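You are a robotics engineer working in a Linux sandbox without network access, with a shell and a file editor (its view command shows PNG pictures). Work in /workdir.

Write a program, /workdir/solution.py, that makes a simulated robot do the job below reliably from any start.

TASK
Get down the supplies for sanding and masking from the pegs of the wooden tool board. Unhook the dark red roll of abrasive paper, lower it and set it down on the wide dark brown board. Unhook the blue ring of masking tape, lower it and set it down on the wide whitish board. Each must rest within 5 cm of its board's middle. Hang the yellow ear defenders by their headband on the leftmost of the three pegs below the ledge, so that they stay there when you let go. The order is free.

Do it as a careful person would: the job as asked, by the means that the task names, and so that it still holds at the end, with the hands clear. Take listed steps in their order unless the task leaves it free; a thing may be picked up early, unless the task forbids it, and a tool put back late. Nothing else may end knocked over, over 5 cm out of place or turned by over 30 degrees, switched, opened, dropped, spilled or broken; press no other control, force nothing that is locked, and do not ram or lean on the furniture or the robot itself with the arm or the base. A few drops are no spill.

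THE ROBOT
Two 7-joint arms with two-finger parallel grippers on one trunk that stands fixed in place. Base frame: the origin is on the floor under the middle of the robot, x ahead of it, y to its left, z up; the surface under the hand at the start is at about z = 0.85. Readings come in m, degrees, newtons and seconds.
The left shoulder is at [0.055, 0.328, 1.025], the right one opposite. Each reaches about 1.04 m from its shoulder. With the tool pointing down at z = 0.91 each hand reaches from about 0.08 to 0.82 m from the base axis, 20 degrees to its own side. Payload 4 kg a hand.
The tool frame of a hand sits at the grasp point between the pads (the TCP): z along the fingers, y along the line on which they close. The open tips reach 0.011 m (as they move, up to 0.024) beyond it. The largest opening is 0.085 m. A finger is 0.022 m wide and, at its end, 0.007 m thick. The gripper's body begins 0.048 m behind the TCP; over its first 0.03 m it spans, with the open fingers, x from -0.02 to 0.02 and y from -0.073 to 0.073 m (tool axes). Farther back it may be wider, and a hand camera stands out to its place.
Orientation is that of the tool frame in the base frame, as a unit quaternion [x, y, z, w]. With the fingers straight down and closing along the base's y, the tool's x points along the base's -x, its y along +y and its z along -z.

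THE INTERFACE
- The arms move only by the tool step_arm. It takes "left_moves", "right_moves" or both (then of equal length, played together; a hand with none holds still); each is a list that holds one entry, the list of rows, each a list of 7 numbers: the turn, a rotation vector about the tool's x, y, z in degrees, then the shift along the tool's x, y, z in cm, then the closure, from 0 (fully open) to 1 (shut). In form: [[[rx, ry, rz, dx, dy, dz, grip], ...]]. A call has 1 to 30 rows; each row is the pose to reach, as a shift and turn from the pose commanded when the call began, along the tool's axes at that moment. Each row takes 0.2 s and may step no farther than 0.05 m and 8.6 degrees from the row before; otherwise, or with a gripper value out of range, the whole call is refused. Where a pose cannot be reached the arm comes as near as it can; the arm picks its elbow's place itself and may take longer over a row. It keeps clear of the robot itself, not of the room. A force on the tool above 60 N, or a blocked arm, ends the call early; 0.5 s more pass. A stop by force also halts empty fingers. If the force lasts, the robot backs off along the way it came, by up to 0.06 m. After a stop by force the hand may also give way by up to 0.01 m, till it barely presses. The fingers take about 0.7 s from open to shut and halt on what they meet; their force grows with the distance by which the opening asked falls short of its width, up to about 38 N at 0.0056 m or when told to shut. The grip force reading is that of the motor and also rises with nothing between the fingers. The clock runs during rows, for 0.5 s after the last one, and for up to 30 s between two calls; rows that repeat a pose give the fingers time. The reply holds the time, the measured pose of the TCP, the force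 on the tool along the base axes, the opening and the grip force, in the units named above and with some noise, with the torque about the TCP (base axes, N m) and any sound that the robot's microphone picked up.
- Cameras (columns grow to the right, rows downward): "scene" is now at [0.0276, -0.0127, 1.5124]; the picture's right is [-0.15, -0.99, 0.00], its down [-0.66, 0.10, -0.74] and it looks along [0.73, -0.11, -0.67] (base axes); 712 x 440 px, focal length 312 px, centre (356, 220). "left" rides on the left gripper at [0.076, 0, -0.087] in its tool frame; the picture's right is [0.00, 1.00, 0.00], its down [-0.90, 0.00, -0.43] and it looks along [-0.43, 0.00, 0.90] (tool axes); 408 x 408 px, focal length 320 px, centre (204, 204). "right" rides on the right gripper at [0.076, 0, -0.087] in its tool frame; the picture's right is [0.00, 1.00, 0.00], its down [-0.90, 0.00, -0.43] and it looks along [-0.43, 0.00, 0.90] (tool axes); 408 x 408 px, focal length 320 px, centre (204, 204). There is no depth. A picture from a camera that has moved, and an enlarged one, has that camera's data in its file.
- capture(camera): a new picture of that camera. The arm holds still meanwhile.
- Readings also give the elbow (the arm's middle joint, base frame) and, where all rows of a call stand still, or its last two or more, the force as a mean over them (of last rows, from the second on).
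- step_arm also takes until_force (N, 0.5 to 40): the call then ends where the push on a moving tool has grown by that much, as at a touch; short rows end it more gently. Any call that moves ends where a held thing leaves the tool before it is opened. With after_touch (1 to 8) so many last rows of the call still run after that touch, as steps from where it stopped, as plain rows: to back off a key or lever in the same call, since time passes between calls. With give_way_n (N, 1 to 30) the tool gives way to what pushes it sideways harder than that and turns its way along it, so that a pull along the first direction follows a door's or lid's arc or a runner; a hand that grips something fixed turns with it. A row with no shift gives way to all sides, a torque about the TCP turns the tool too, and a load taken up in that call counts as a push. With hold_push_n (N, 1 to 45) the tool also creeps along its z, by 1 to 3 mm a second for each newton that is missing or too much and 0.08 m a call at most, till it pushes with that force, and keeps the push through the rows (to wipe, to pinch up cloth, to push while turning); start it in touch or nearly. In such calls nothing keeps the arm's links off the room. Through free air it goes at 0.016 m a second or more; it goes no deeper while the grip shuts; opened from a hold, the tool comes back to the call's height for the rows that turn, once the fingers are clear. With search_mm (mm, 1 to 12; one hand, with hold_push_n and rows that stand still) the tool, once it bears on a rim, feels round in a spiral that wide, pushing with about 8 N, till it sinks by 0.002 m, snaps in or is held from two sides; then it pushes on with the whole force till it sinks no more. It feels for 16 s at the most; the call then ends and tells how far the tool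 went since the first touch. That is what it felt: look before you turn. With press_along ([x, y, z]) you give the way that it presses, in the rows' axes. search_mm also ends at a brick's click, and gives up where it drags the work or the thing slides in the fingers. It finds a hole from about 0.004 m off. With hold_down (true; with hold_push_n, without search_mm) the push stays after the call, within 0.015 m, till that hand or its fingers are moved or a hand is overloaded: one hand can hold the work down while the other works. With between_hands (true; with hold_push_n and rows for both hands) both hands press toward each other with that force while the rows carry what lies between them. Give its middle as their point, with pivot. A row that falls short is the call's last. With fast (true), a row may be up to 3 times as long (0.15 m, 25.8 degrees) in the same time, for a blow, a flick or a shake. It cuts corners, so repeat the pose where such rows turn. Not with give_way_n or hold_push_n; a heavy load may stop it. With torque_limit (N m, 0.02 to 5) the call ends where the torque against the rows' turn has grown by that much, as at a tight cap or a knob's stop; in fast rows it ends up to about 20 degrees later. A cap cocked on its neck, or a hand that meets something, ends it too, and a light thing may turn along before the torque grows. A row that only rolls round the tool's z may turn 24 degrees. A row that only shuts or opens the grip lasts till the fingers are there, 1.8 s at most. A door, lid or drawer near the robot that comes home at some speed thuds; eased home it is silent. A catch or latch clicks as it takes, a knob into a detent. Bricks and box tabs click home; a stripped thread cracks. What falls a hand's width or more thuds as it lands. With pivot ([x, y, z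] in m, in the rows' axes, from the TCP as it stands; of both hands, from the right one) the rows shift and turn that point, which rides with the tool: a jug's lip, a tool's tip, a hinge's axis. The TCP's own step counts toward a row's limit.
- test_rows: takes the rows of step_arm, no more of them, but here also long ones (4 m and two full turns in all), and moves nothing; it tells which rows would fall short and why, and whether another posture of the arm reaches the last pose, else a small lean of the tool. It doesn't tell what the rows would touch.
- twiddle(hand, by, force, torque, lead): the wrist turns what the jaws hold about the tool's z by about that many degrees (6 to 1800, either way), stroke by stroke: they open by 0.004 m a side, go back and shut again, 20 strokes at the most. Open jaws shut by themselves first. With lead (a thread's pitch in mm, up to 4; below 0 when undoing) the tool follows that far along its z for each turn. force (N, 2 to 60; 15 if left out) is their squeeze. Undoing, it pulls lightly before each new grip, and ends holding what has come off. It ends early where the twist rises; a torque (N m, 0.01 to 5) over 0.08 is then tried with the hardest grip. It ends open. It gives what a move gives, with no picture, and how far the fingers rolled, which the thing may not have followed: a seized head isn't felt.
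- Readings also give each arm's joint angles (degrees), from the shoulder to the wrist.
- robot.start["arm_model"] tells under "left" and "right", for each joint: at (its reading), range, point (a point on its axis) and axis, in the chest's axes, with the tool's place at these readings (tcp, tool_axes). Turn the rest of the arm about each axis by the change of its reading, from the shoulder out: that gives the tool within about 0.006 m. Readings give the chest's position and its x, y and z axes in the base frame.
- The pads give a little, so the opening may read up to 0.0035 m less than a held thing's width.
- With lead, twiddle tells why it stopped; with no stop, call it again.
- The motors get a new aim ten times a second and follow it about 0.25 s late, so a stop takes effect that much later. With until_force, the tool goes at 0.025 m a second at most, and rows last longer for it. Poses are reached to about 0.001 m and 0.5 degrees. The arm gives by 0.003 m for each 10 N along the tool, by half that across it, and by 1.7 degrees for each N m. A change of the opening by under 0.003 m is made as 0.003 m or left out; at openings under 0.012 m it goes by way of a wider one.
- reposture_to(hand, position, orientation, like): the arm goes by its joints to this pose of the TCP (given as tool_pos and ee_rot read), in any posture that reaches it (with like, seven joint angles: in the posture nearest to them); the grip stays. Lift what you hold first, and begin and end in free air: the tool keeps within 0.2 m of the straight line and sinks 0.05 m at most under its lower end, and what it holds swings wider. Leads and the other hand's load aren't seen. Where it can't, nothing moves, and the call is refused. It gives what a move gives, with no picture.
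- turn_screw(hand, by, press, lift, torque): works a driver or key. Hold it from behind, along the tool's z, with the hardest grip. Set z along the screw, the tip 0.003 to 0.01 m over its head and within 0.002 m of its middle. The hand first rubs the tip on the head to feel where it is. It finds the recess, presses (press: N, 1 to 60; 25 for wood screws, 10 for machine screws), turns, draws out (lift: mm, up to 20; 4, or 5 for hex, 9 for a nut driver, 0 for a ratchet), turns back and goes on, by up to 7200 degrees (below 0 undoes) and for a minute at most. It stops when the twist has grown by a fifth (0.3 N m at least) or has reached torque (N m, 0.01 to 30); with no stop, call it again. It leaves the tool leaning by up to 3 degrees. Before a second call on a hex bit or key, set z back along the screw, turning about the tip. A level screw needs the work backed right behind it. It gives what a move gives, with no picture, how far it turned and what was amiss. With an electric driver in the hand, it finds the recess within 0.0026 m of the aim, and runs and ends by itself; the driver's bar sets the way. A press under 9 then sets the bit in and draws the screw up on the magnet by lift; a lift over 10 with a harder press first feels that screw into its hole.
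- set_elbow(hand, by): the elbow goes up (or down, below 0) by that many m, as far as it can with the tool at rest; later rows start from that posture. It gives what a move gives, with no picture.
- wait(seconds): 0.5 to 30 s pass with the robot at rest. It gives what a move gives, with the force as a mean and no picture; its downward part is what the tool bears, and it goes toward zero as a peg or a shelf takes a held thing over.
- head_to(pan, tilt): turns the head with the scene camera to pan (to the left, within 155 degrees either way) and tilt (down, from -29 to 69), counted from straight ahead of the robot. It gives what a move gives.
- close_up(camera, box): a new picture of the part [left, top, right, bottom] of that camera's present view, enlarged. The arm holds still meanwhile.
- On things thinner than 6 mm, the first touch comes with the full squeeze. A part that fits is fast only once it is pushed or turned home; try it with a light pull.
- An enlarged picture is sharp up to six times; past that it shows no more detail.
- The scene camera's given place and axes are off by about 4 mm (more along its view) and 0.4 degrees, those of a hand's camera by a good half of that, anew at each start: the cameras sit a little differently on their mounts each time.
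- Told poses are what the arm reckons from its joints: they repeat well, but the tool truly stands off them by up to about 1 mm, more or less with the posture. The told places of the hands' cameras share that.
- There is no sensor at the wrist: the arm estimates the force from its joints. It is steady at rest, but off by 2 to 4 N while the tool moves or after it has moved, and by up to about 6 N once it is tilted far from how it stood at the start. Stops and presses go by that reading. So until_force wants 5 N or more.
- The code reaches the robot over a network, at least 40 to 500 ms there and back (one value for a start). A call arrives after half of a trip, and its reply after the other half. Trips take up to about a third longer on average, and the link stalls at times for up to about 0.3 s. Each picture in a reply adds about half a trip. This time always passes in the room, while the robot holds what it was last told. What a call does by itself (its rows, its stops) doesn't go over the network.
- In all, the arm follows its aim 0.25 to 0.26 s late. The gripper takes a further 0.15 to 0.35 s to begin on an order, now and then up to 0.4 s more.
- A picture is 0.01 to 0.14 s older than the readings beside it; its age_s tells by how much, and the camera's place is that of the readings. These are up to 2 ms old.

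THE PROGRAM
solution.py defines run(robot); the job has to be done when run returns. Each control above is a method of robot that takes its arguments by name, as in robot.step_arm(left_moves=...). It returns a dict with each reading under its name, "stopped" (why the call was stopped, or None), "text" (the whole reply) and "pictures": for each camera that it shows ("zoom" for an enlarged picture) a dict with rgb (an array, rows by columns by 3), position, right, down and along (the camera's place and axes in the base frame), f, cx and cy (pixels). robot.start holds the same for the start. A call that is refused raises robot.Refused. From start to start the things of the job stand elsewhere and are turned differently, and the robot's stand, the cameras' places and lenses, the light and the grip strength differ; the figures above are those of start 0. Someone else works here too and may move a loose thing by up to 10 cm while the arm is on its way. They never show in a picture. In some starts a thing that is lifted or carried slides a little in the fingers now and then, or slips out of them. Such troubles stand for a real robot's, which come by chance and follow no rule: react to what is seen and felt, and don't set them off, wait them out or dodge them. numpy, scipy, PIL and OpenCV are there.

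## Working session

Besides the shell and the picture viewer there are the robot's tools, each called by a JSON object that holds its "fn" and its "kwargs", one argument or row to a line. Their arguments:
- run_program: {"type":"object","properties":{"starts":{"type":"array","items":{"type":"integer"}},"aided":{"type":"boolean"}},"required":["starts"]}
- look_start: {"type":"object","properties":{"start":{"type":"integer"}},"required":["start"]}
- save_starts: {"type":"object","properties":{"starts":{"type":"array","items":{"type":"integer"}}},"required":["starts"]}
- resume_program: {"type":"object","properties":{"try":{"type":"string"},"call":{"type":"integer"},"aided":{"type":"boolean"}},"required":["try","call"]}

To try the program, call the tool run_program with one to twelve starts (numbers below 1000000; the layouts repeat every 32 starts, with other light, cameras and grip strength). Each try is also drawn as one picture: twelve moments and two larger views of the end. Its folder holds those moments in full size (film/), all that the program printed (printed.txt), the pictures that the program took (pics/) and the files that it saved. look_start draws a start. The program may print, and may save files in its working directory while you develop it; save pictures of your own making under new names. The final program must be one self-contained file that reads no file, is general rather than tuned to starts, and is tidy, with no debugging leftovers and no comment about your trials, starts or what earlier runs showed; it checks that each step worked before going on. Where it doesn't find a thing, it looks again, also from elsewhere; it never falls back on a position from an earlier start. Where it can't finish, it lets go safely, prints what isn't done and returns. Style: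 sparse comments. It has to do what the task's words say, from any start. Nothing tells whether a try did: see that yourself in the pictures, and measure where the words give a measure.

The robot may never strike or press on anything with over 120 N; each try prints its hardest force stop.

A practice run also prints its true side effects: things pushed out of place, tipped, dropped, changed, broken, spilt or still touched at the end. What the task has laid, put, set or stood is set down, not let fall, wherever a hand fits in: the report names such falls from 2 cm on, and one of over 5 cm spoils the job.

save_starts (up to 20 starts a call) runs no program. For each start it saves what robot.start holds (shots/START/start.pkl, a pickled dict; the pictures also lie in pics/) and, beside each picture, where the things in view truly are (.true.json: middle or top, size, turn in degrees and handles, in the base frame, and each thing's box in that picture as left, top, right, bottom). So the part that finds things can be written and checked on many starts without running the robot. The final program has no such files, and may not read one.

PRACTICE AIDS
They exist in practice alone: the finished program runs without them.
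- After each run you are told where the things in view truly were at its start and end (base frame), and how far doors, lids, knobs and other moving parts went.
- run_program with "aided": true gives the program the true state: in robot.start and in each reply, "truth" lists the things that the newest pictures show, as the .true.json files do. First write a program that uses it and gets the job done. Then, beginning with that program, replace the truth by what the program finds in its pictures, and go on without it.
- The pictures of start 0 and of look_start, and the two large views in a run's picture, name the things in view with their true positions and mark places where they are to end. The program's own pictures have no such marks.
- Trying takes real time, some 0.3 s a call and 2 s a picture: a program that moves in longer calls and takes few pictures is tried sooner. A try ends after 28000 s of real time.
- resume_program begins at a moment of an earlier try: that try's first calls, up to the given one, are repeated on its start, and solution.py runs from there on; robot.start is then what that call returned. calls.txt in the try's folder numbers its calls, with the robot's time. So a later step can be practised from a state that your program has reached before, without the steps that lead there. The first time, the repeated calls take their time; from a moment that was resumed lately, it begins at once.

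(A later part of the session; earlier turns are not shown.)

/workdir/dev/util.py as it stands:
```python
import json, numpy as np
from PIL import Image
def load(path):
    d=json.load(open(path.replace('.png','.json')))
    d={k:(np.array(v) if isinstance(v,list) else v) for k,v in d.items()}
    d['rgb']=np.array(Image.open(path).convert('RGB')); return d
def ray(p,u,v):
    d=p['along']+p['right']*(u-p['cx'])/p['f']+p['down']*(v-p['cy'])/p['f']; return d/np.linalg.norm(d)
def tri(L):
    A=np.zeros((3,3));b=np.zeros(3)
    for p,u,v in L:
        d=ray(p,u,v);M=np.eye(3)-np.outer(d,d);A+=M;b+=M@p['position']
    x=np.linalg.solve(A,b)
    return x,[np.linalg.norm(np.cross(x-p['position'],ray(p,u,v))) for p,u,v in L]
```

View /workdir/tmp/b.png

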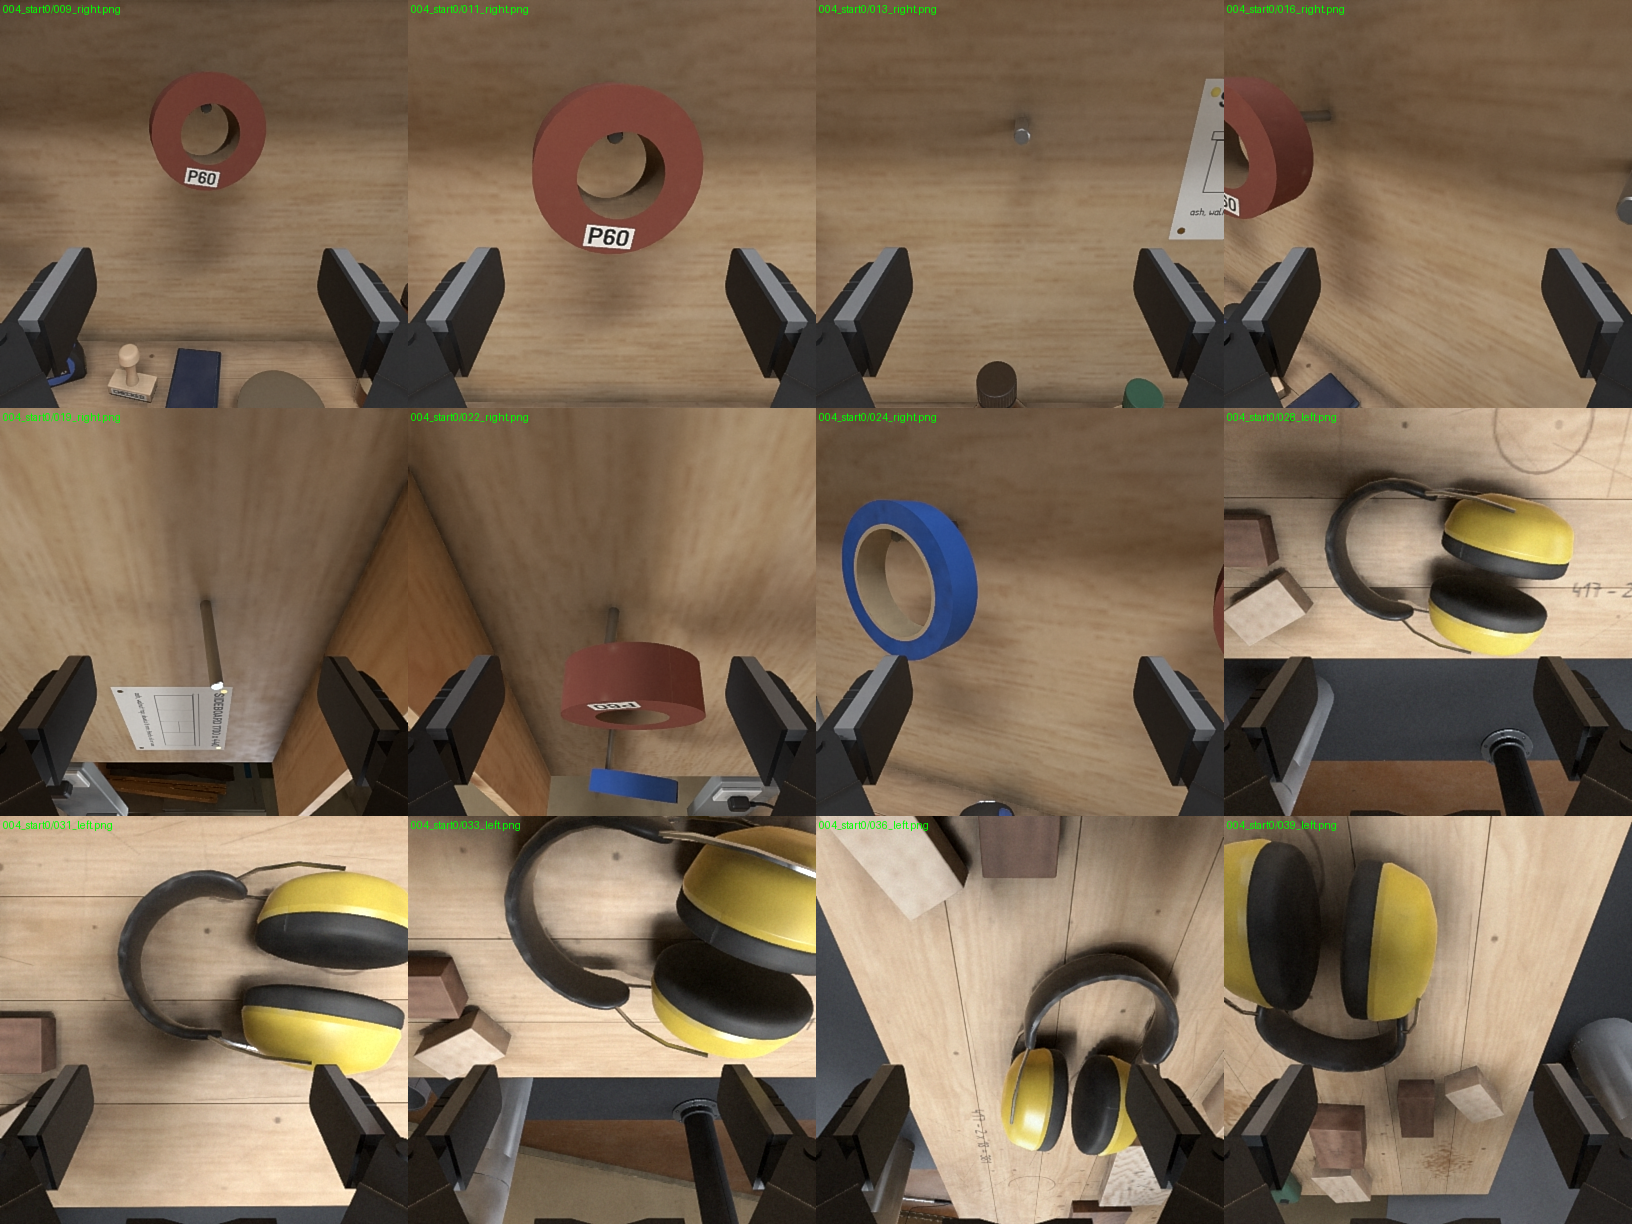

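View /workdir/runs/004_start0/film.png

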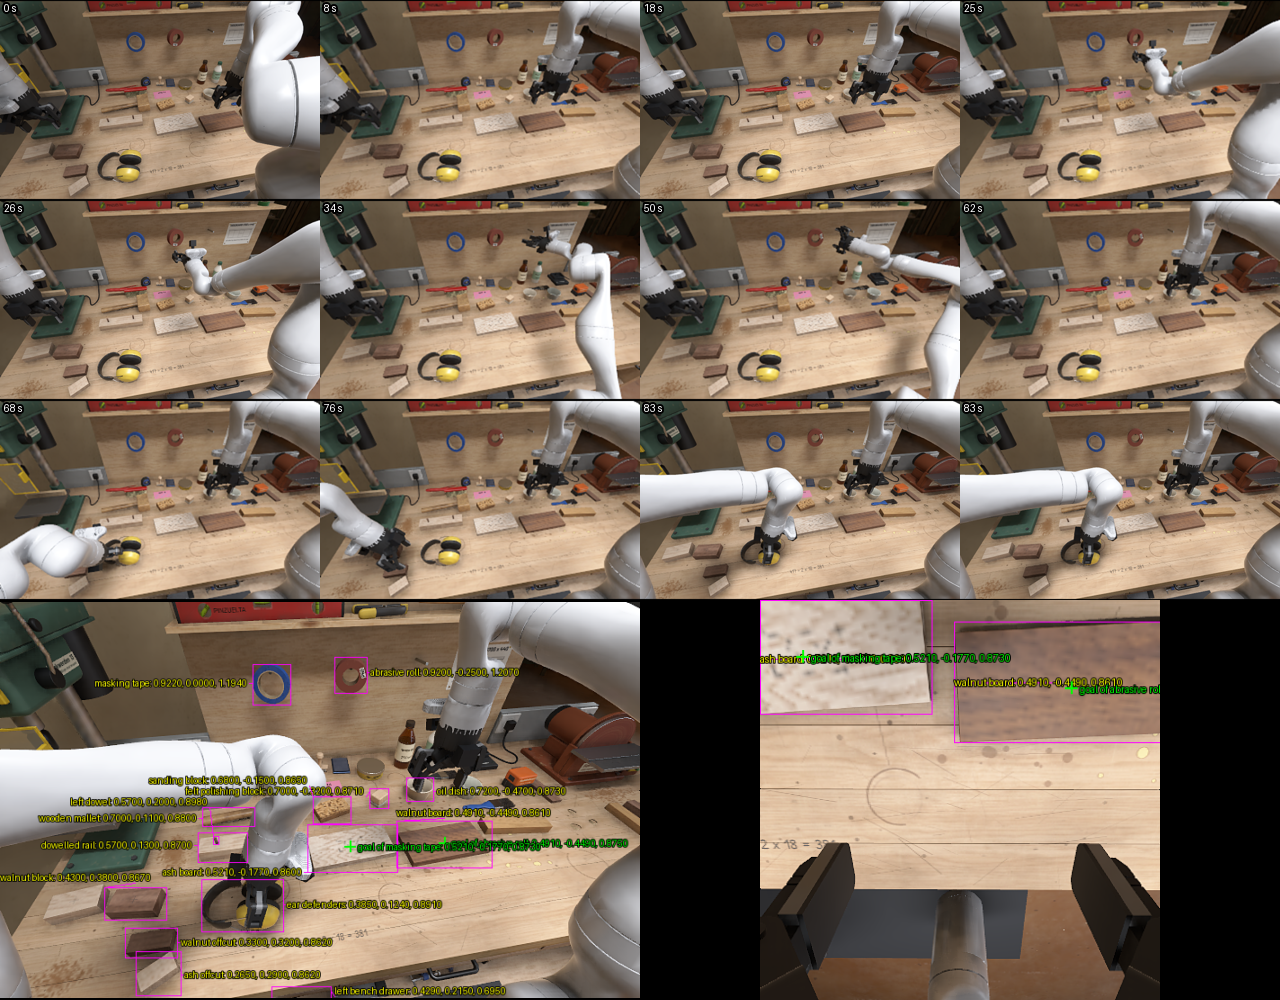

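```bash
cd /workdir; python3 -c "
from PIL import Image,ImageDraw
L=[('runs/004_start0/pics/013_right.png',205,130),('runs/004_start0/pics/019_right.png',215,272),('runs/004_start0/pics/019_right.png',206,196),('runs/004_start0/pics/016_right.png',104,116),('runs/004_start0/pics/022_right.png',205,204),('runs/004_start0/pics/011_right.png',207,137),('runs/004_start0/pics/009_right.png',206,108),('runs/004_start0/pics/016_right.png',392,208)]
M=Image.new('RGB',(1280,640))
for i,(f,u,v) in enumerate(L):
    im=Image.open(f).crop((u-16,v-16,u+16,v+16)).resize((320,320),Image.BICUBIC).point(lambda x:min(255,x*1.6));d=ImageDraw.Draw(im);d.line((155,160,165,160),fill='red');d.line((160,155,160,165),fill='red');d.text((2,2),f'{u},{v}')
    M.paste(im,(i%4*320,i//4*320))
M.save('tmp/a.png')"
```

```text
(no output)
```

View /workdir/tmp/a.png

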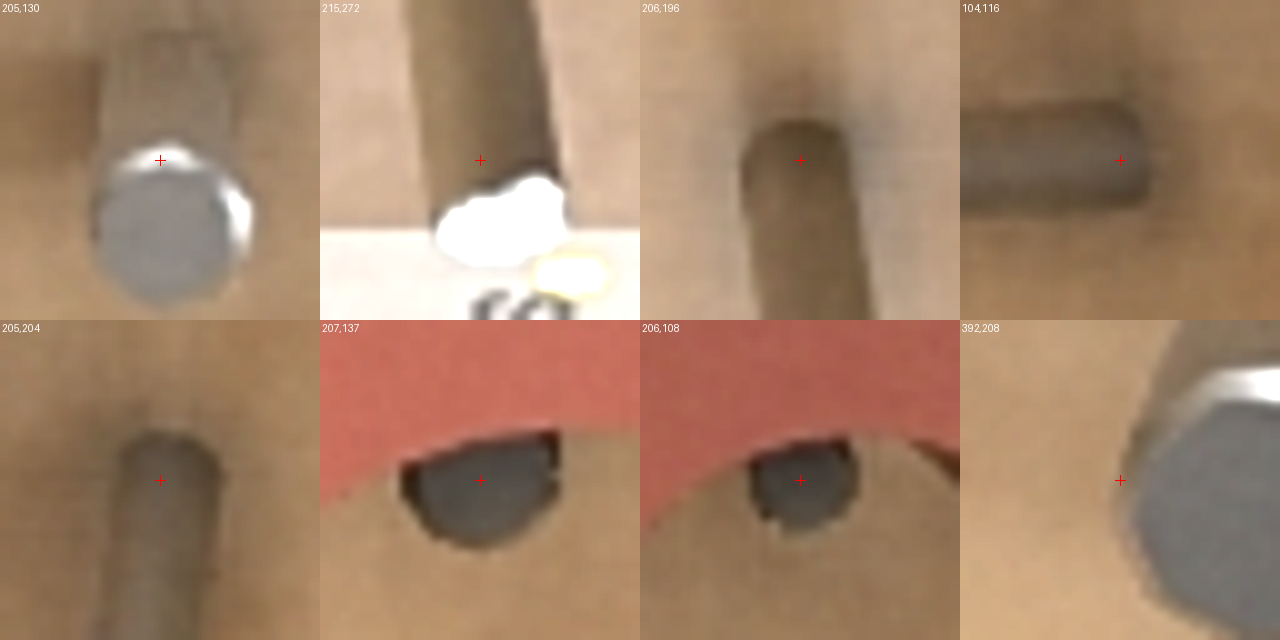

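```bash
cd /workdir; python3 -c "
import sys; sys.path.insert(0,'dev')
from util import *
np.set_printoptions(precision=4,suppress=True)
P='runs/004_start0/pics/'
a,b,c,d,e,f=[load(P+n+'_right.png') for n in ['013','019','016','022','011','009']]
for L in ([(a,205.5,136.8),(b,217,279),(c,404,211.5)],[(a,205.5,123),(b,205.5,196)],[(c,103.5,115.5),(d,205.8,203)],[(e,207.2,135.7),(f,206.3,107.8)]):
    x,r=tri(L);print(x,np.array(r))
"

```

```text
[ 0.923  -0.5003  1.2286] [0.001  0.0001 0.001 ]
[ 1.0062 -0.5014  1.2206] [0.0003 0.0003]
[ 1.0152 -0.2369  1.218 ] [0.001 0.001]
[ 0.9199 -0.2515  1.2299] [0.0001 0.0001]
```

```bash
cd /workdir; cat > dev/t_feat.py <<'EOF'
import pickle,json,numpy as np,cv2
from PIL import Image
def rect(p,z,res=.003):
    xs=np.arange(.85,.1,-res);ys=np.arange(.6,-.85,-res)
    X,Y=np.meshgrid(xs,ys,indexing='ij');P=np.stack([X,Y,np.full_like(X,z)],-1)-p['position']
    d=P@p['along'];u=P@p['right']/d*p['f']+p['cx']-.5;v=P@p['down']/d*p['f']+p['cy']-.5
    return cv2.remap(p['rgb'],u.astype('f'),v.astype('f'),cv2.INTER_LINEAR)
rows=[]
for s in (0,3,4,9,12):
    d=pickle.load(open(f'shots/{s}/start.pkl','rb'));im=rect(d['pictures']['scene'],.87,.0036)
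    L=np.log(im.astype('f')+4);r,g,b=L[...,0],L[...,1],L[...,2]
    F=[im]+[np.repeat(np.clip(x*255,0,255).astype('u1')[...,None],3,2) for x in ((g-3.5)/2,(r-b)/1.0,(r+b-2*g)*1.5+.5)]
    rows.append(np.hstack(F))
Image.fromarray(np.vstack(rows)).save('tmp/a.png')
def proj(p,P):
    P=np.array(P)-p['position'];d=P@p['along'];return int(P@p['right']/d*p['f']+p['cx']),int(P@p['down']/d*p['f']+p['cy'])
np.set_printoptions(precision=2,suppress=True,linewidth=200)
for s in range(20):
    d=pickle.load(open(f'shots/{s}/start.pkl','rb'));p=d['pictures']['scene']
    T={t['name']:t for t in json.load(open(f'shots/{s}/pics/000_scene.true.json'))['things']}
    o=[]
    for n,off,k in (('abrasive roll',[-.018,.037,0],1),('masking tape',[-.012,0,.05],1),('walnut board',[0,0,.01],5),('ash board',[0,0,.01],5),('ash board',[-.25,-.1,-.01],12)):
        u,v=proj(p,np.array(T[n]['centre'])+off);c=np.median(p['rgb'][v-k:v+k+1,u-k:u+k+1].reshape(-1,3),0)+4;r,g,b=np.log(c)
        o+=[f'{c[1]:4.0f} {r-b:5.2f} {r+b-2*g:5.2f} |']
    print(s,*o)
EOF
python3 dev/t_feat.py
```

```text
0   54  0.81  0.40 |   59 -0.48  0.30 |   87  0.58  0.08 |  162  0.19  0.01 |  155  0.38 -0.02 |
1   63  0.72  0.34 |   60 -0.83  0.11 |  116  0.49  0.00 |  201  0.11 -0.04 |   86 -0.09 -0.03 |
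2   57  0.78  0.35 |   83  0.34 -0.03 |  114  0.50  0.03 |  193  0.15 -0.01 |  171  0.31 -0.05 |
3   46  0.88  0.33 |   43 -0.81  0.16 |   75  0.64  0.05 |  143  0.26 -0.02 |   61  0.08  0.01 |
4   40  0.98  0.33 |   77 -0.77  0.17 |  131  0.51  0.06 |  215  0.15 -0.00 |  220  0.31 -0.04 |
5   69  0.81  0.21 |   81 -0.82  0.12 |  129  0.54  0.01 |  206  0.18 -0.04 |  213  0.33 -0.09 |
6   82  0.74  0.34 |  133  0.14 -0.02 |  114  0.52  0.03 |  231  0.14 -0.03 |  189  0.29 -0.05 |
7   66  0.67  0.34 |   62 -0.94  0.11 |   82  0.49 -0.01 |  203  0.08 -0.05 |  174  0.26 -0.08 |
8   55  0.76  0.36 |   56 -0.79  0.02 |   83  0.55  0.03 |  167  0.18 -0.04 |  161  0.36 -0.08 |
9   74  0.68  0.39 |   75 -0.96  0.14 |  134  0.42  0.04 |  248  0.05 -0.01 |  231  0.24 -0.05 |
10   63  0.75  0.40 |   63 -0.88  0.20 |   96  0.54  0.08 |  204  0.18  0.02 |  174  0.37 -0.02 |
11   65  0.77  0.37 |   81 -0.27  0.22 |  128  0.53  0.06 |  206  0.18  0.00 |  175  0.36 -0.02 |
12   50  0.74  0.30 |   51 -0.87  0.17 |  102  0.54  0.02 |  201  0.16 -0.03 |  193  0.34 -0.06 |
13   78  0.75  0.36 |   77 -0.85  0.18 |  139  0.46  0.01 |  226  0.13 -0.02 |  216  0.27 -0.07 |
14   39  1.01  0.27 |   75 -0.86  0.13 |  132  0.51  0.03 |  225  0.16 -0.02 |  214  0.32 -0.07 |
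15   64  0.77  0.43 |   63 -0.94  0.23 |   88  0.55  0.09 |  208  0.13  0.03 |  175  0.34  0.00 |
16   62  0.73  0.42 |   68  0.11  0.11 |   83  0.56  0.10 |  181  0.21  0.02 |  162  0.39 -0.02 |
17   71  0.65  0.35 |   68 -0.93  0.19 |   95  0.41  0.07 |  181  0.05 -0.01 |  169  0.21 -0.03 |
18   28  0.99  0.50 |   56 -0.92  0.20 |  102  0.49  0.05 |  150  0.13 -0.01 |   82  0.39 -0.05 |
19   72  0.81  0.38 |   76 -0.84  0.16 |  129  0.57  0.02 |  234  0.19 -0.02 |  226  0.33 -0.07 |
```

View /workdir/tmp/a.png

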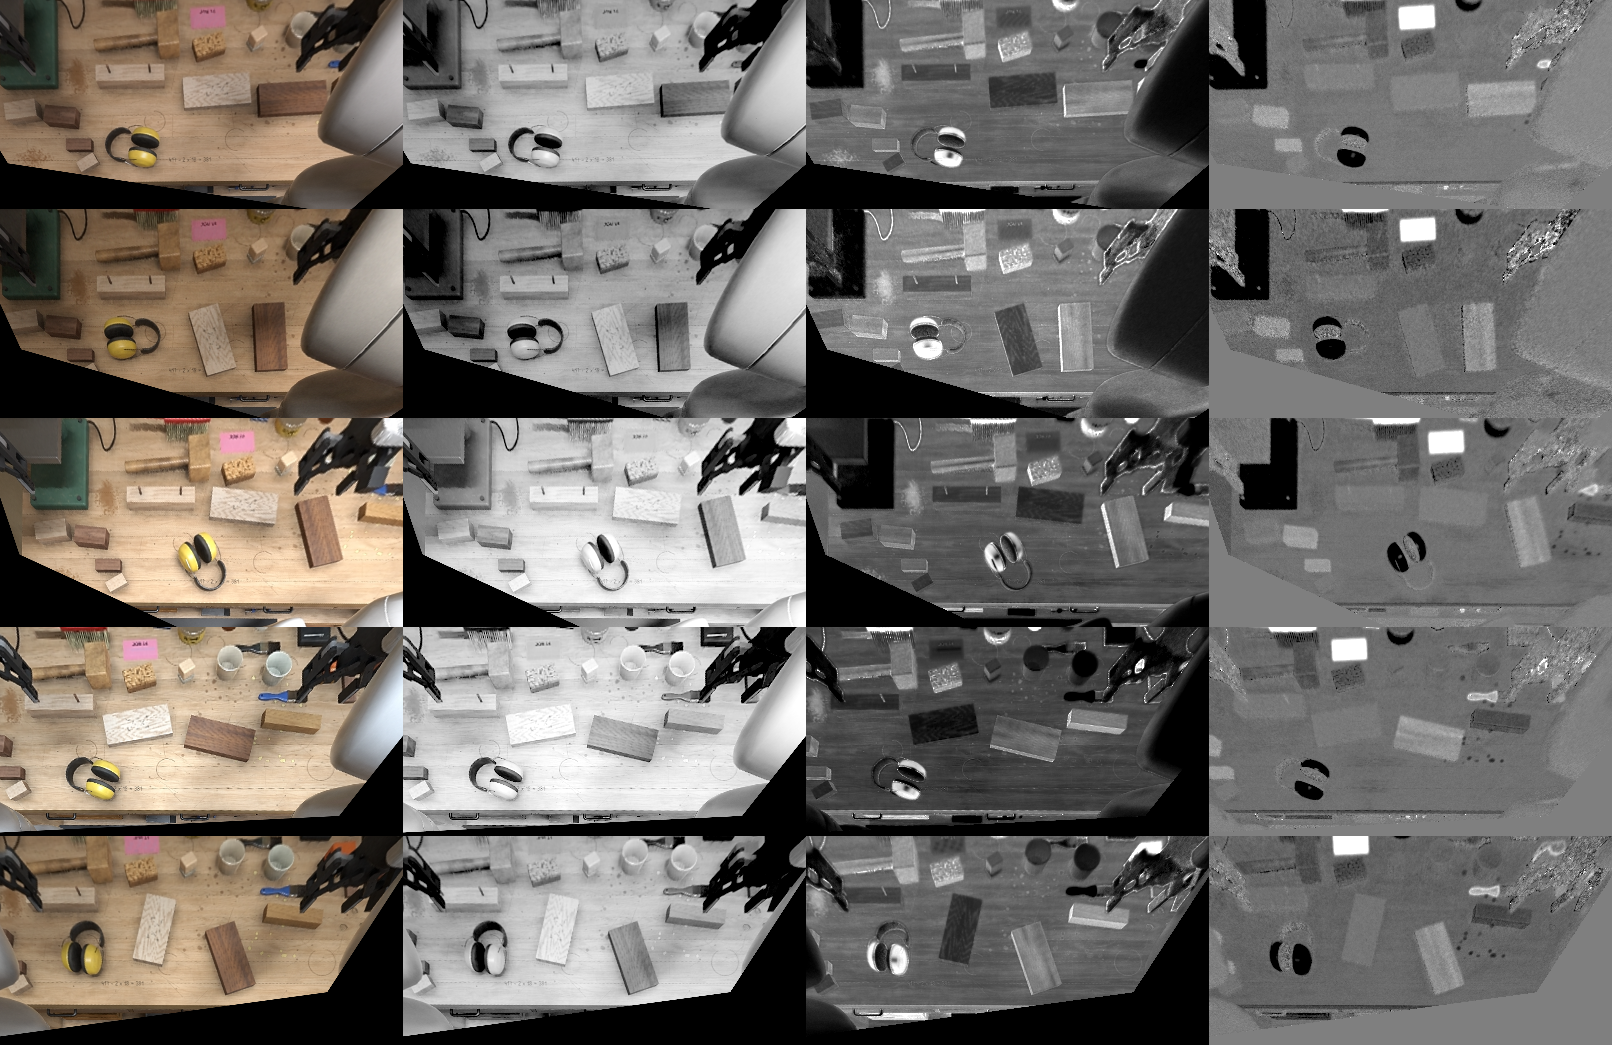

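```bash
cd /workdir; cat > dev/t_carve.py <<'EOF'
import sys; sys.path.insert(0,'dev')
from util import *
import cv2
V=[('003','019',(.316,.128,-11)),('003','023',(.316,.128,-11)),('004','028',(.316,.128,-11))]+[('004',n,(.385,.124,-10)) for n in('031','033','036','039')]
g=np.arange(-.07,.0701,.001),np.arange(-.11,.1101,.001),np.arange(0,.09,.001)
G=np.stack(np.meshgrid(*g,indexing='ij'),-1).reshape(-1,3)
out=np.zeros(len(G));ny=np.zeros(len(G));tiles=[]
for r,n,(x,y,a) in V:
    p=load(f'runs/{r}_start0/pics/{n}_left.png');L=np.log(cv2.GaussianBlur(p['rgb'].astype('f'),(0,0),.8)+4);R,Gc,B=L.transpose(2,0,1)
    yel=(R+B-2*Gc<-.25);dark=(R-B<.16)&(Gc<np.log(105))|(Gc<np.log(45))
    m=cv2.morphologyEx((yel|dark).astype('u1'),cv2.MORPH_CLOSE,np.ones((5,5)))
    tiles.append(np.dstack([yel*255,m*255,dark*255]).astype('u1'))
    c,s=np.cos(np.radians(a)),np.sin(np.radians(a));P=G@np.array([[c,s,0],[-s,c,0],[0,0,1]])+[x,y,.85]-p['position']
    d=P@p['along'];u=(P@p['right']/d*p['f']+p['cx']).astype(int);v=(P@p['down']/d*p['f']+p['cy']).astype(int)
    ok=(u>=0)&(u<408)&(v>=0)&(v<408);out[ok]+=m[v[ok],u[ok]]==0
S=(out==0).reshape([len(x) for x in g])
import matplotlib
EOF
sed -i '$d' dev/t_carve.py; cat >> dev/t_carve.py <<'EOF'
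def show(a): 
    a=cv2.resize((np.clip(a/a.max()*1.5,0,1)*255).astype('u1'),None,fx=3,fy=3,interpolation=0);a=np.dstack([a]*3);a[::30,:,0]=120;a[:,::30,0]=120;return a
A=np.vstack([show(S.sum(2)),show(S[65:76].sum(0).T[::-1])]);B=np.vstack([show(S[:,:,25].astype(float)),show(S.sum(0).T[::-1])])
T=cv2.resize(np.hstack(tiles),None,fx=A.shape[1]*2/408/7,fy=A.shape[1]*2/408/7)
Image.fromarray(np.vstack([np.hstack([A,B]),T])).save('tmp/a.png')
for ang in range(-100,101,20):
    a=np.radians(ang);Q=G[S.ravel()]-[0,.04,0];r=Q[:,0]*np.sin(a)+Q[:,1]*np.cos(a);t=Q[:,0]*np.cos(a)-Q[:,1]*np.sin(a)
    k=(abs(t)<.002)&(r>.035)&(r<.07)
    if k.any():print(ang,np.percentile(r[k],[5,50,95]).round(4),np.percentile(Q[k,2],[2,50,98]).round(4))
EOF
python3 dev/t_carve.py
```

```text
-100 [0.0498 0.0518 0.0539] [0.0233 0.032  0.041 ]
-80 [0.05   0.052  0.0538] [0.0266 0.0305 0.0384]
-60 [0.0524 0.0528 0.053 ] [0.0311 0.0325 0.0339]
-40 [0.051  0.051  0.0512] [0.0321 0.033  0.033 ]
0 [0.051  0.054  0.0576] [0.0014 0.018  0.03  ]
20 [0.0513 0.0531 0.056 ] [0.01  0.024 0.032]
40 [0.051  0.052  0.0534] [0.0223 0.027  0.0327]
60 [0.0516 0.053  0.0547] [0.022 0.03  0.036]
80 [0.052  0.0541 0.0561] [0.024  0.032  0.0381]
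100 [0.0516 0.0538 0.0556] [0.0295 0.037  0.0415]
```

View /workdir/tmp/a.png

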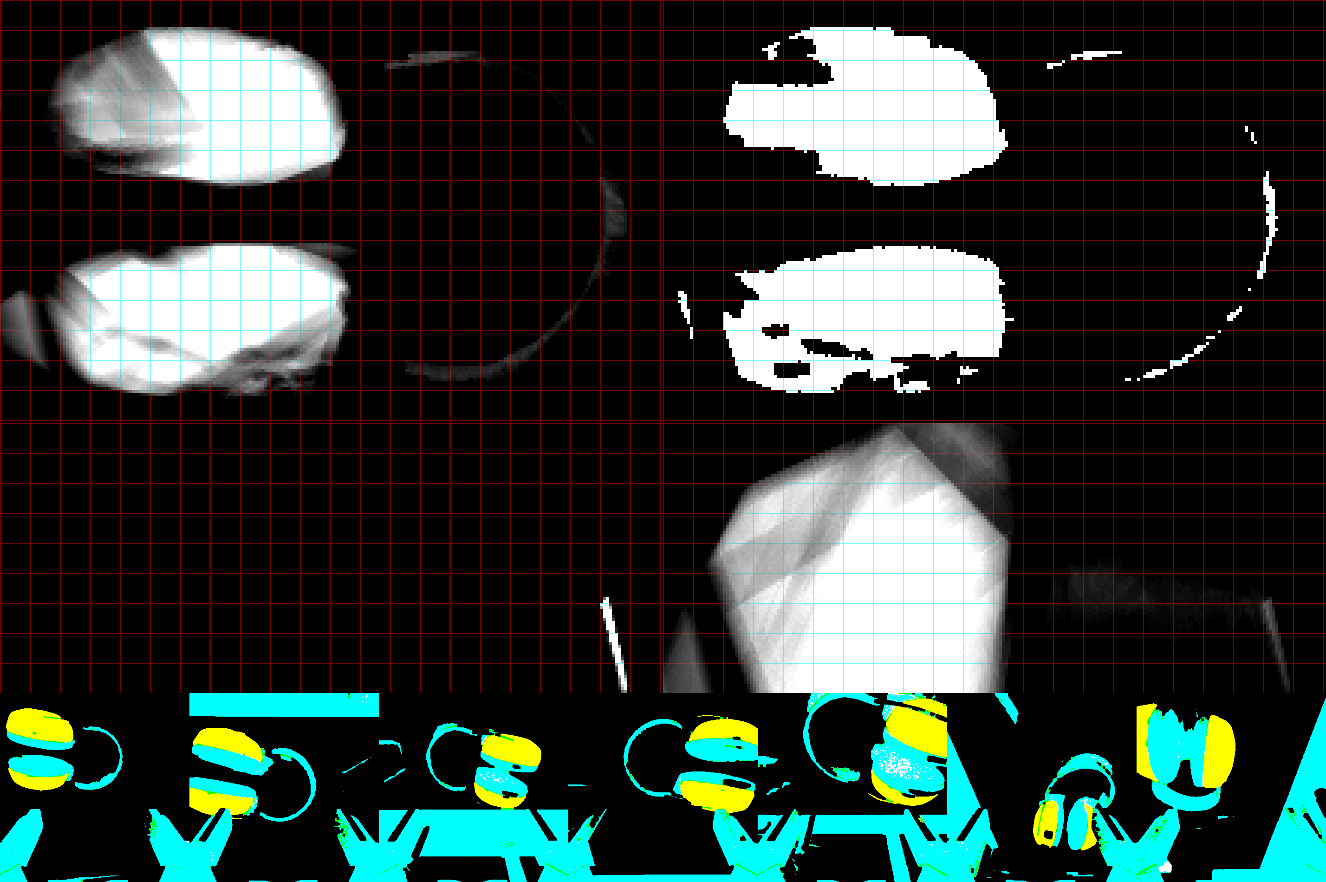

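```bash
cd /workdir; cat > dev/00_head.py <<'EOF'
"""Take the tape and the abrasive roll off their pegs, lay them on their boards, hang up the ear defenders."""
from collections import namedtuple
from itertools import product

import cv2
import numpy as np
from scipy.optimize import least_squares, minimize
from scipy.spatial.transform import Rotation as Rot

X, Y, Z = np.eye(3)
BENCH = 0.85
HANDS = ('left', 'right')

Ring = namedtuple('Ring', 'name colour outer inner face width board')
Board = namedtuple('Board', 'name height warmth brightness')
TAPE = Ring('masking tape', 'blue', 0.056, 0.038, 0.041, 0.025, Board('whitish board', 0.020, -0.17, 0.1))
ROLL = Ring('abrasive roll', 'red', 0.050, 0.025, 0.025, 0.036, Board('dark brown board', 0.022, 0.20, -0.55))
BOARD_SIZE = (0.24, 0.11)


class Trouble(Exception):
    """A step did not work out."""


def unit(v):
    v = np.asarray(v, float)
    return v / np.linalg.norm(v)


def frame(z, y):
    """Rotation matrix with the given z axis and a y axis as near to y as can be."""
    z = unit(z)
    y = unit(y - z * (z @ y))
    return np.column_stack([np.cross(y, z), y, z])


def turn(axis, degrees):
    return Rot.from_rotvec(unit(axis) * np.radians(degrees)).as_matrix()


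def angle(a, b):
    return np.degrees(np.arccos(np.clip(unit(a) @ unit(b), -1, 1)))


def circle(centre, axis, radius, n=48):
    R = frame(axis, np.eye(3)[np.argmin(np.abs(axis))])
    t = np.linspace(0, 2 * np.pi, n, endpoint=False)
    return centre + radius * (np.outer(np.cos(t), R[:, 0]) + np.outer(np.sin(t), R[:, 1]))


EOF
cat > dev/10_view.py <<'EOF'
# ---------------------------------------------------------------- pictures

class View:
    """One picture with its camera, and the colour measures drawn from it."""

    def __init__(self, picture):
        self.origin = np.array(picture['position'], float)
        self.axes = np.array([picture[k] for k in ('right', 'down', 'along')], float)
        self.f = picture['f']
        self.centre = np.array([picture['cx'], picture['cy']]) - 0.5
        self.rgb = np.asarray(picture['rgb'])
        self.shape = self.rgb.shape[:2]
        r, g, b = np.log(cv2.GaussianBlur(self.rgb.astype(np.float32), (0, 0), 0.8) + 4).transpose(2, 0, 1)
        self.light, self.warmth, self.purple = g, r - b, r + b - 2 * g
        self.hidden = np.zeros(self.shape, np.uint8)

    def depth(self, points):
        return (points - self.origin) @ self.axes[2]

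    def project(self, points):
        c = (points - self.origin) @ self.axes.T
        return c[..., :2] / np.maximum(c[..., 2:], 0.005) * self.f + self.centre

    def ray(self, pixel):
        return unit(np.append((np.asarray(pixel) - self.centre) / self.f, 1) @ self.axes)

    def outline(self, points):
        return cv2.convexHull(np.clip(self.project(points), -2e4, 2e4).astype(np.float32))[:, 0]

    def paint(self, mask, points, value=1):
        cv2.fillConvexPoly(mask, np.round(self.outline(points) * 8).astype(np.int32), value, shift=3)
        return mask

    def sample(self, image, points):
        """Values of an image at these places, and whether each place is in plain sight."""
        uv = self.project(points).astype(np.float32)
        flat = uv.reshape(-1, 1, 2) if uv.ndim == 2 else uv
        values = cv2.remap(image, flat, None, cv2.INTER_LINEAR, borderMode=cv2.BORDER_REPLICATE)
        hidden = cv2.remap(self.hidden, flat, None, cv2.INTER_NEAREST, borderValue=1)
        seen = (hidden.reshape(uv.shape[:-1]) == 0) & (self.depth(points) > 0.02)
        return values.reshape(uv.shape[:-1] + image.shape[2:]), seen

    def mask(self, colour):
        if colour == 'blue':
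            m = (self.warmth < -0.35) & (self.light > 2.6)
        elif colour == 'red':
            m = (self.purple > 0.19) & (self.warmth > 0.5) & (self.warmth < 1.5) & (self.light > 2.6)
        else:
            m = (self.purple < -0.28) & (self.warmth > 0.5) & (self.light > 3.6)
        m = cv2.morphologyEx(m.astype(np.uint8), cv2.MORPH_OPEN, np.ones((2, 2)), anchor=(0, 0))
        return cv2.morphologyEx(m, cv2.MORPH_CLOSE, np.ones((3, 3))) & (1 - self.hidden)


def inside_by(polygon, pixels):
    """How far each pixel lies inside a convex polygon (below 0: outside)."""
    edge = np.roll(polygon, -1, 0) - polygon
    normal = edge[:, ::-1] * [-1, 1] / (np.linalg.norm(edge, axis=1, keepdims=True) + 1e-9)
    normal *= np.sign(((polygon.mean(0) - polygon) * normal).sum(1, keepdims=True))
    return (pixels @ normal.T - (polygon * normal).sum(1)).min(1)


EOF
sed -i 's/cv2.morphologyEx(m.astype(np.uint8), cv2.MORPH_OPEN, np.ones((2, 2)), anchor=(0, 0))/cv2.medianBlur(m.astype(np.uint8), 3)/' dev/10_view.py
cat > dev/20_ring.py <<'EOF'
# ---------------------------------------------------------------- rings

def ring_rims(ring, centre, axis, eye):
    """Points on the two outer rims, and on the coloured face's inner rim that is turned to the eye."""
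    half = axis * ring.width / 2 * np.sign(axis @ (eye - centre) or 1)
    rim = circle(centre, axis, ring.outer)
    return np.vstack([rim + half, rim - half]), circle(centre + half, axis, ring.face)


def ring_mask(ring, centre, axis, view):
    body, hole = ring_rims(ring, centre, axis, view.origin)
    return view.paint(view.paint(np.zeros(view.shape, np.uint8), body), hole, 0)


def ring_match(ring, centre, axis, view, blob):
    """Overlap of a coloured blob with the part of the ring that should show."""
    model = ring_mask(ring, centre, axis, view) & (1 - view.hidden)
    return (model & blob).sum() / max((model | blob).sum(), 1)


def blob_edge(view, blob):
    rim = cv2.morphologyEx(blob, cv2.MORPH_GRADIENT, cv2.getStructuringElement(cv2.MORPH_CROSS, (3, 3)))
    rim[cv2.dilate(view.hidden, np.ones((5, 5))) > 0] = 0
    pixels = np.argwhere(rim)[:, ::-1].astype(float)
    return pixels[np.linspace(0, len(pixels) - 1, min(len(pixels), 300)).astype(int)]


def fit_ring(ring, centre, axis, edges, stiffness=1.0):
    """Pose of the ring whose outline runs along the edge pixels of (view, pixels) pairs."""
    basis = frame(axis, np.eye(3)[np.argmin(np.abs(axis))])

    def pose(x):
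        return centre + x[:3] * 0.01, unit(basis @ [x[3] * 0.2, x[4] * 0.2, 1])

    def misfit(x):
        out = [x * 0.3 * stiffness]
        for view, pixels in edges:
            body, hole = ring_rims(ring, *pose(x), view.origin)
            out.append(np.minimum(inside_by(view.outline(body), pixels), -inside_by(view.outline(hole), pixels)))
        return np.concatenate(out)

    x = np.ones(5) * 1e-3
    for loss, scale in (('soft_l1', 4), ('cauchy', 1)):
        x = least_squares(lambda d: misfit(x + d - 1), np.ones(5), loss=loss, f_scale=scale,
                          diff_step=3e-3, max_nfev=25, xtol=1e-3).x + x - 1
    return pose(x)


def find_ring(ring, view, near=None, within=0.15):
    """Best (centre, axis, match) for the ring in a view, or None."""
    count, labels, stats, _ = cv2.connectedComponentsWithStats(view.mask(ring.colour))
    best = None
    for i in 1 + np.argsort(-stats[1:count, cv2.CC_STAT_AREA])[:6]:
        blob = (labels == i).astype(np.uint8)
        pixels = blob_edge(view, blob)
        if len(pixels) < 60:
            continue
        middle, radius = cv2.minEnclosingCircle(pixels.astype(np.float32))
        ray = view.ray(middle)
        centre = view.origin + ray * 1.05 * ring.outer * view.f / radius / (ray @ view.axes[2]) ** 1.5
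        if near is not None and np.linalg.norm(np.cross(near - view.origin, ray)) > within:
            continue
        axes = [X, Z, Y, unit(X + Y), unit(X - Y), unit(X + Z), unit(X - Z), unit(Y + Z), unit(Y - Z)]
        guesses = sorted(((ring_match(ring, centre, a, view, blob), k) for k, a in enumerate(axes)), reverse=True)
        for first, k in guesses[:3]:
            if first < 0.35 or (best and best[2] > 0.88):
                break
            c, a = fit_ring(ring, centre, axes[k], [(view, pixels)])
            match = ring_match(ring, c, a, view, blob)
            plausible = c[2] > BENCH - 0.04 and (near is None or np.linalg.norm(c - near) < within)
            if plausible and match > (best[2] if best else 0.7):
                best = c, a, match
    return best


EOF
cat > dev/t_ring.py <<'EOF'
import sys,time,pickle; sys.path.insert(0,'dev')
from util import load,Image,json
for f in ('00_head','10_view','20_ring'): exec(open(f'dev/{f}.py').read())
np.set_printoptions(precision=4,suppress=True)
for f in ['003_start0/pics/001_zoom','003_start0/pics/004_right','003_start0/pics/007_right','004_start0/pics/009_right','004_start0/pics/011_right','004_start0/pics/022_right','004_start0/pics/024_right']:
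    v=View(load('runs/'+f+'.png'))
    for r in (TAPE,ROLL):
        t=time.time();o=find_ring(r,v);print(f,r.name,o,round(time.time()-t,2))
for s in range(20):
    v=View(pickle.load(open(f'shots/{s}/start.pkl','rb'))['pictures']['scene'])
    T={t['name']:t for t in json.load(open(f'shots/{s}/pics/000_scene.true.json'))['things']}
    for r in (TAPE,ROLL):
        t=time.time();o=find_ring(r,v);print(s,r.name,o and (o[0]-T[r.name]['centre'],o[1],round(o[2],2)),round(time.time()-t,2))
EOF
python3 dev/t_ring.py
```

```text
003_start0/pics/001_zoom masking tape (array([0.9266, 0.0032, 1.1974]), array([ 0.9715, -0.1833, -0.1505]), np.float64(0.9222152098453771)) 0.04
003_start0/pics/001_zoom abrasive roll (array([ 0.9359, -0.2499,  1.2091]), array([ 0.9816,  0.1851, -0.0469]), np.float64(0.9017461878996557)) 0.04
003_start0/pics/004_right masking tape (array([0.9346, 0.0082, 1.1956]), array([ 0.9686, -0.2234, -0.1089]), np.float64(0.9577777777777777)) 0.03
003_start0/pics/004_right abrasive roll (array([ 0.9272, -0.2482,  1.2063]), array([0.9832, 0.1817, 0.0178]), np.float64(0.8579117330462863)) 0.18
003_start0/pics/007_right masking tape None 0.0
003_start0/pics/007_right abrasive roll (array([ 0.9243, -0.2486,  1.206 ]), array([ 0.9811,  0.1934, -0.0108]), np.float64(0.8733383496363181)) 0.09
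004_start0/pics/009_right masking tape None 0.08
004_start0/pics/009_right abrasive roll (array([ 0.9238, -0.2515,  1.2086]), array([ 0.9804,  0.1886, -0.0576]), np.float64(0.8713380365897405)) 0.08
004_start0/pics/011_right masking tape None 0.0
004_start0/pics/011_right abrasive roll (array([ 0.9234, -0.2515,  1.2084]), array([ 0.9766,  0.2044, -0.0673]), np.float64(0.8980026929982047)) 0.03
004_start0/pics/022_right masking tape (array([0.9257, 0.0027, 1.1921]), array([ 0.9602, -0.2509, -0.1225]), np.float64(0.8899385923476618)) 0.03
004_start0/pics/022_right abrasive roll (array([ 0.9239, -0.2487,  1.2051]), array([ 0.9738, -0.2258, -0.0253]), np.float64(0.9339558408715105)) 0.03
004_start0/pics/024_right masking tape (array([ 0.9249, -0.0003,  1.1954]), array([ 0.966 , -0.2234, -0.13  ]), np.float64(0.9449851042701093)) 0.02
004_start0/pics/024_right abrasive roll (array([ 1.0569, -0.2764,  1.1535]), array([ 0.5464,  0.7961, -0.2601]), np.float64(0.9409937888198758)) 0.03
0 masking tape (array([0.0092, 0.0033, 0.002 ]), array([ 0.9722, -0.1075, -0.208 ]), np.float64(0.76)) 0.2
0 abrasive roll (array([ 0.0435, -0.0072, -0.0063]), array([ 0.9924,  0.1172, -0.0369]), np.float64(0.81)) 0.27
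1 masking tape (array([ 0.0088,  0.0039, -0.0004]), array([ 0.978 , -0.1533, -0.1417]), np.float64(0.8)) 0.19
1 abrasive roll (array([ 0.0416, -0.0021, -0.0119]), array([ 0.9866,  0.0927, -0.1343]), np.float64(0.78)) 0.34
2 masking tape (array([0.0146, 0.0025, 0.0047]), array([ 0.9691, -0.2042, -0.138 ]), np.float64(0.83)) 0.13
2 abrasive roll (array([0.0222, 0.    , 0.002 ]), array([ 0.9823,  0.159 , -0.0993]), np.float64(0.8)) 0.09
3 masking tape (array([ 0.009 , -0.001 , -0.0055]), array([ 0.9711, -0.1054, -0.2139]), np.float64(0.76)) 0.11
3 abrasive roll (array([ 0.0543, -0.0166, -0.0173]), array([ 0.9989,  0.0373, -0.028 ]), np.float64(0.8)) 0.09
4 masking tape (array([-0.0028, -0.0108, -0.007 ]), array([ 0.9581, -0.1591, -0.2382]), np.float64(0.78)) 0.12
4 abrasive roll (array([ 0.0495, -0.0318, -0.0233]), array([ 0.9971,  0.0744, -0.0169]), np.float64(0.79)) 0.21
5 masking tape (array([ 0.0025, -0.0024,  0.0005]), array([ 0.9606, -0.1867, -0.2058]), np.float64(0.84)) 0.11
5 abrasive roll (array([ 0.0492, -0.0222, -0.0149]), array([ 0.9958,  0.0793, -0.0452]), np.float64(0.81)) 0.35
6 masking tape (array([0.0077, 0.0004, 0.0059]), array([ 0.9758, -0.1191, -0.1834]), np.float64(0.8)) 0.17
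6 abrasive roll (array([ 0.0596, -0.0156, -0.0095]), array([ 0.9977,  0.0602, -0.0297]), np.float64(0.79)) 0.22
7 masking tape (array([ 0.0078, -0.0006, -0.0003]), array([ 0.9711, -0.1733, -0.164 ]), np.float64(0.86)) 0.2
7 abrasive roll (array([ 0.0595, -0.0103, -0.0162]), array([ 0.9887,  0.0973, -0.1139]), np.float64(0.79)) 0.08
8 masking tape (array([ 0.0069, -0.0023, -0.    ]), array([ 0.9716, -0.1598, -0.1743]), np.float64(0.83)) 0.18
8 abrasive roll (array([ 0.0481, -0.014 , -0.0117]), array([ 0.9947,  0.0769, -0.0689]), np.float64(0.81)) 0.26
9 masking tape (array([ 0.0065,  0.0013, -0.0087]), array([ 0.9687, -0.2071, -0.1365]), np.float64(0.86)) 0.13
9 abrasive roll (array([ 0.024 , -0.0004, -0.0139]), array([ 0.9816,  0.1421, -0.1276]), np.float64(0.78)) 0.14
10 masking tape (array([ 0.0107,  0.0032, -0.003 ]), array([ 0.975 , -0.1532, -0.1607]), np.float64(0.82)) 0.08
10 abrasive roll (array([ 0.0148, -0.0002, -0.0031]), array([ 0.9846,  0.1688, -0.0462]), np.float64(0.81)) 0.25
11 masking tape (array([0.0059, 0.0023, 0.0072]), array([ 0.9779, -0.1378, -0.1571]), np.float64(0.79)) 0.2
11 abrasive roll (array([ 0.012 , -0.0011,  0.0051]), array([ 0.9849,  0.1665, -0.0468]), np.float64(0.8)) 0.34
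12 masking tape (array([ 0.0186, -0.0029, -0.0083]), array([ 0.9752, -0.1658, -0.1469]), np.float64(0.8)) 0.2
12 abrasive roll (array([ 0.0441, -0.0082, -0.0167]), array([ 0.9838,  0.1155, -0.1371]), np.float64(0.78)) 0.09
13 masking tape (array([ 0.0102,  0.0021, -0.0021]), array([ 0.9761, -0.1699, -0.1356]), np.float64(0.8)) 0.16
13 abrasive roll (array([ 0.0382, -0.0026, -0.0111]), array([ 0.9891,  0.1098, -0.0983]), np.float64(0.78)) 0.21
14 masking tape (array([ 0.0097, -0.0073, -0.0069]), array([ 0.9761, -0.1777, -0.1249]), np.float64(0.84)) 0.16
14 abrasive roll (array([ 0.0209, -0.0113, -0.0088]), array([ 0.9841,  0.1404, -0.1091]), np.float64(0.8)) 0.31
15 masking tape (array([ 0.0053,  0.0027, -0.0048]), array([ 0.9772, -0.1382, -0.1614]), np.float64(0.81)) 0.13
15 abrasive roll (array([ 0.0103, -0.001 , -0.0072]), array([ 0.9851,  0.1718, -0.0002]), np.float64(0.82)) 0.13
16 masking tape (array([0.0093, 0.0059, 0.0051]), array([ 0.9789, -0.1599, -0.1274]), np.float64(0.85)) 0.18
16 abrasive roll (array([0.0174, 0.0027, 0.0014]), array([ 0.9842,  0.1692, -0.0518]), np.float64(0.83)) 0.11
17 masking tape (array([ 0.0028, -0.0041,  0.0003]), array([ 0.9665, -0.2048, -0.1549]), np.float64(0.84)) 0.15
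17 abrasive roll (array([ 0.0375, -0.0139, -0.0101]), array([ 0.9858,  0.138 , -0.096 ]), np.float64(0.81)) 0.15
18 masking tape (array([ 0.0025, -0.0089, -0.0059]), array([ 0.9678, -0.1662, -0.1893]), np.float64(0.84)) 0.19
18 abrasive roll (array([ 0.0358, -0.0203, -0.0156]), array([ 0.9964,  0.0853, -0.0006]), np.float64(0.82)) 0.3
19 masking tape (array([ 0.0118,  0.0053, -0.0123]), array([ 0.9758, -0.1309, -0.1752]), np.float64(0.76)) 0.11
19 abrasive roll (array([ 0.0208,  0.0002, -0.0154]), array([ 0.9907,  0.1233, -0.0576]), np.float64(0.81)) 0.13
```

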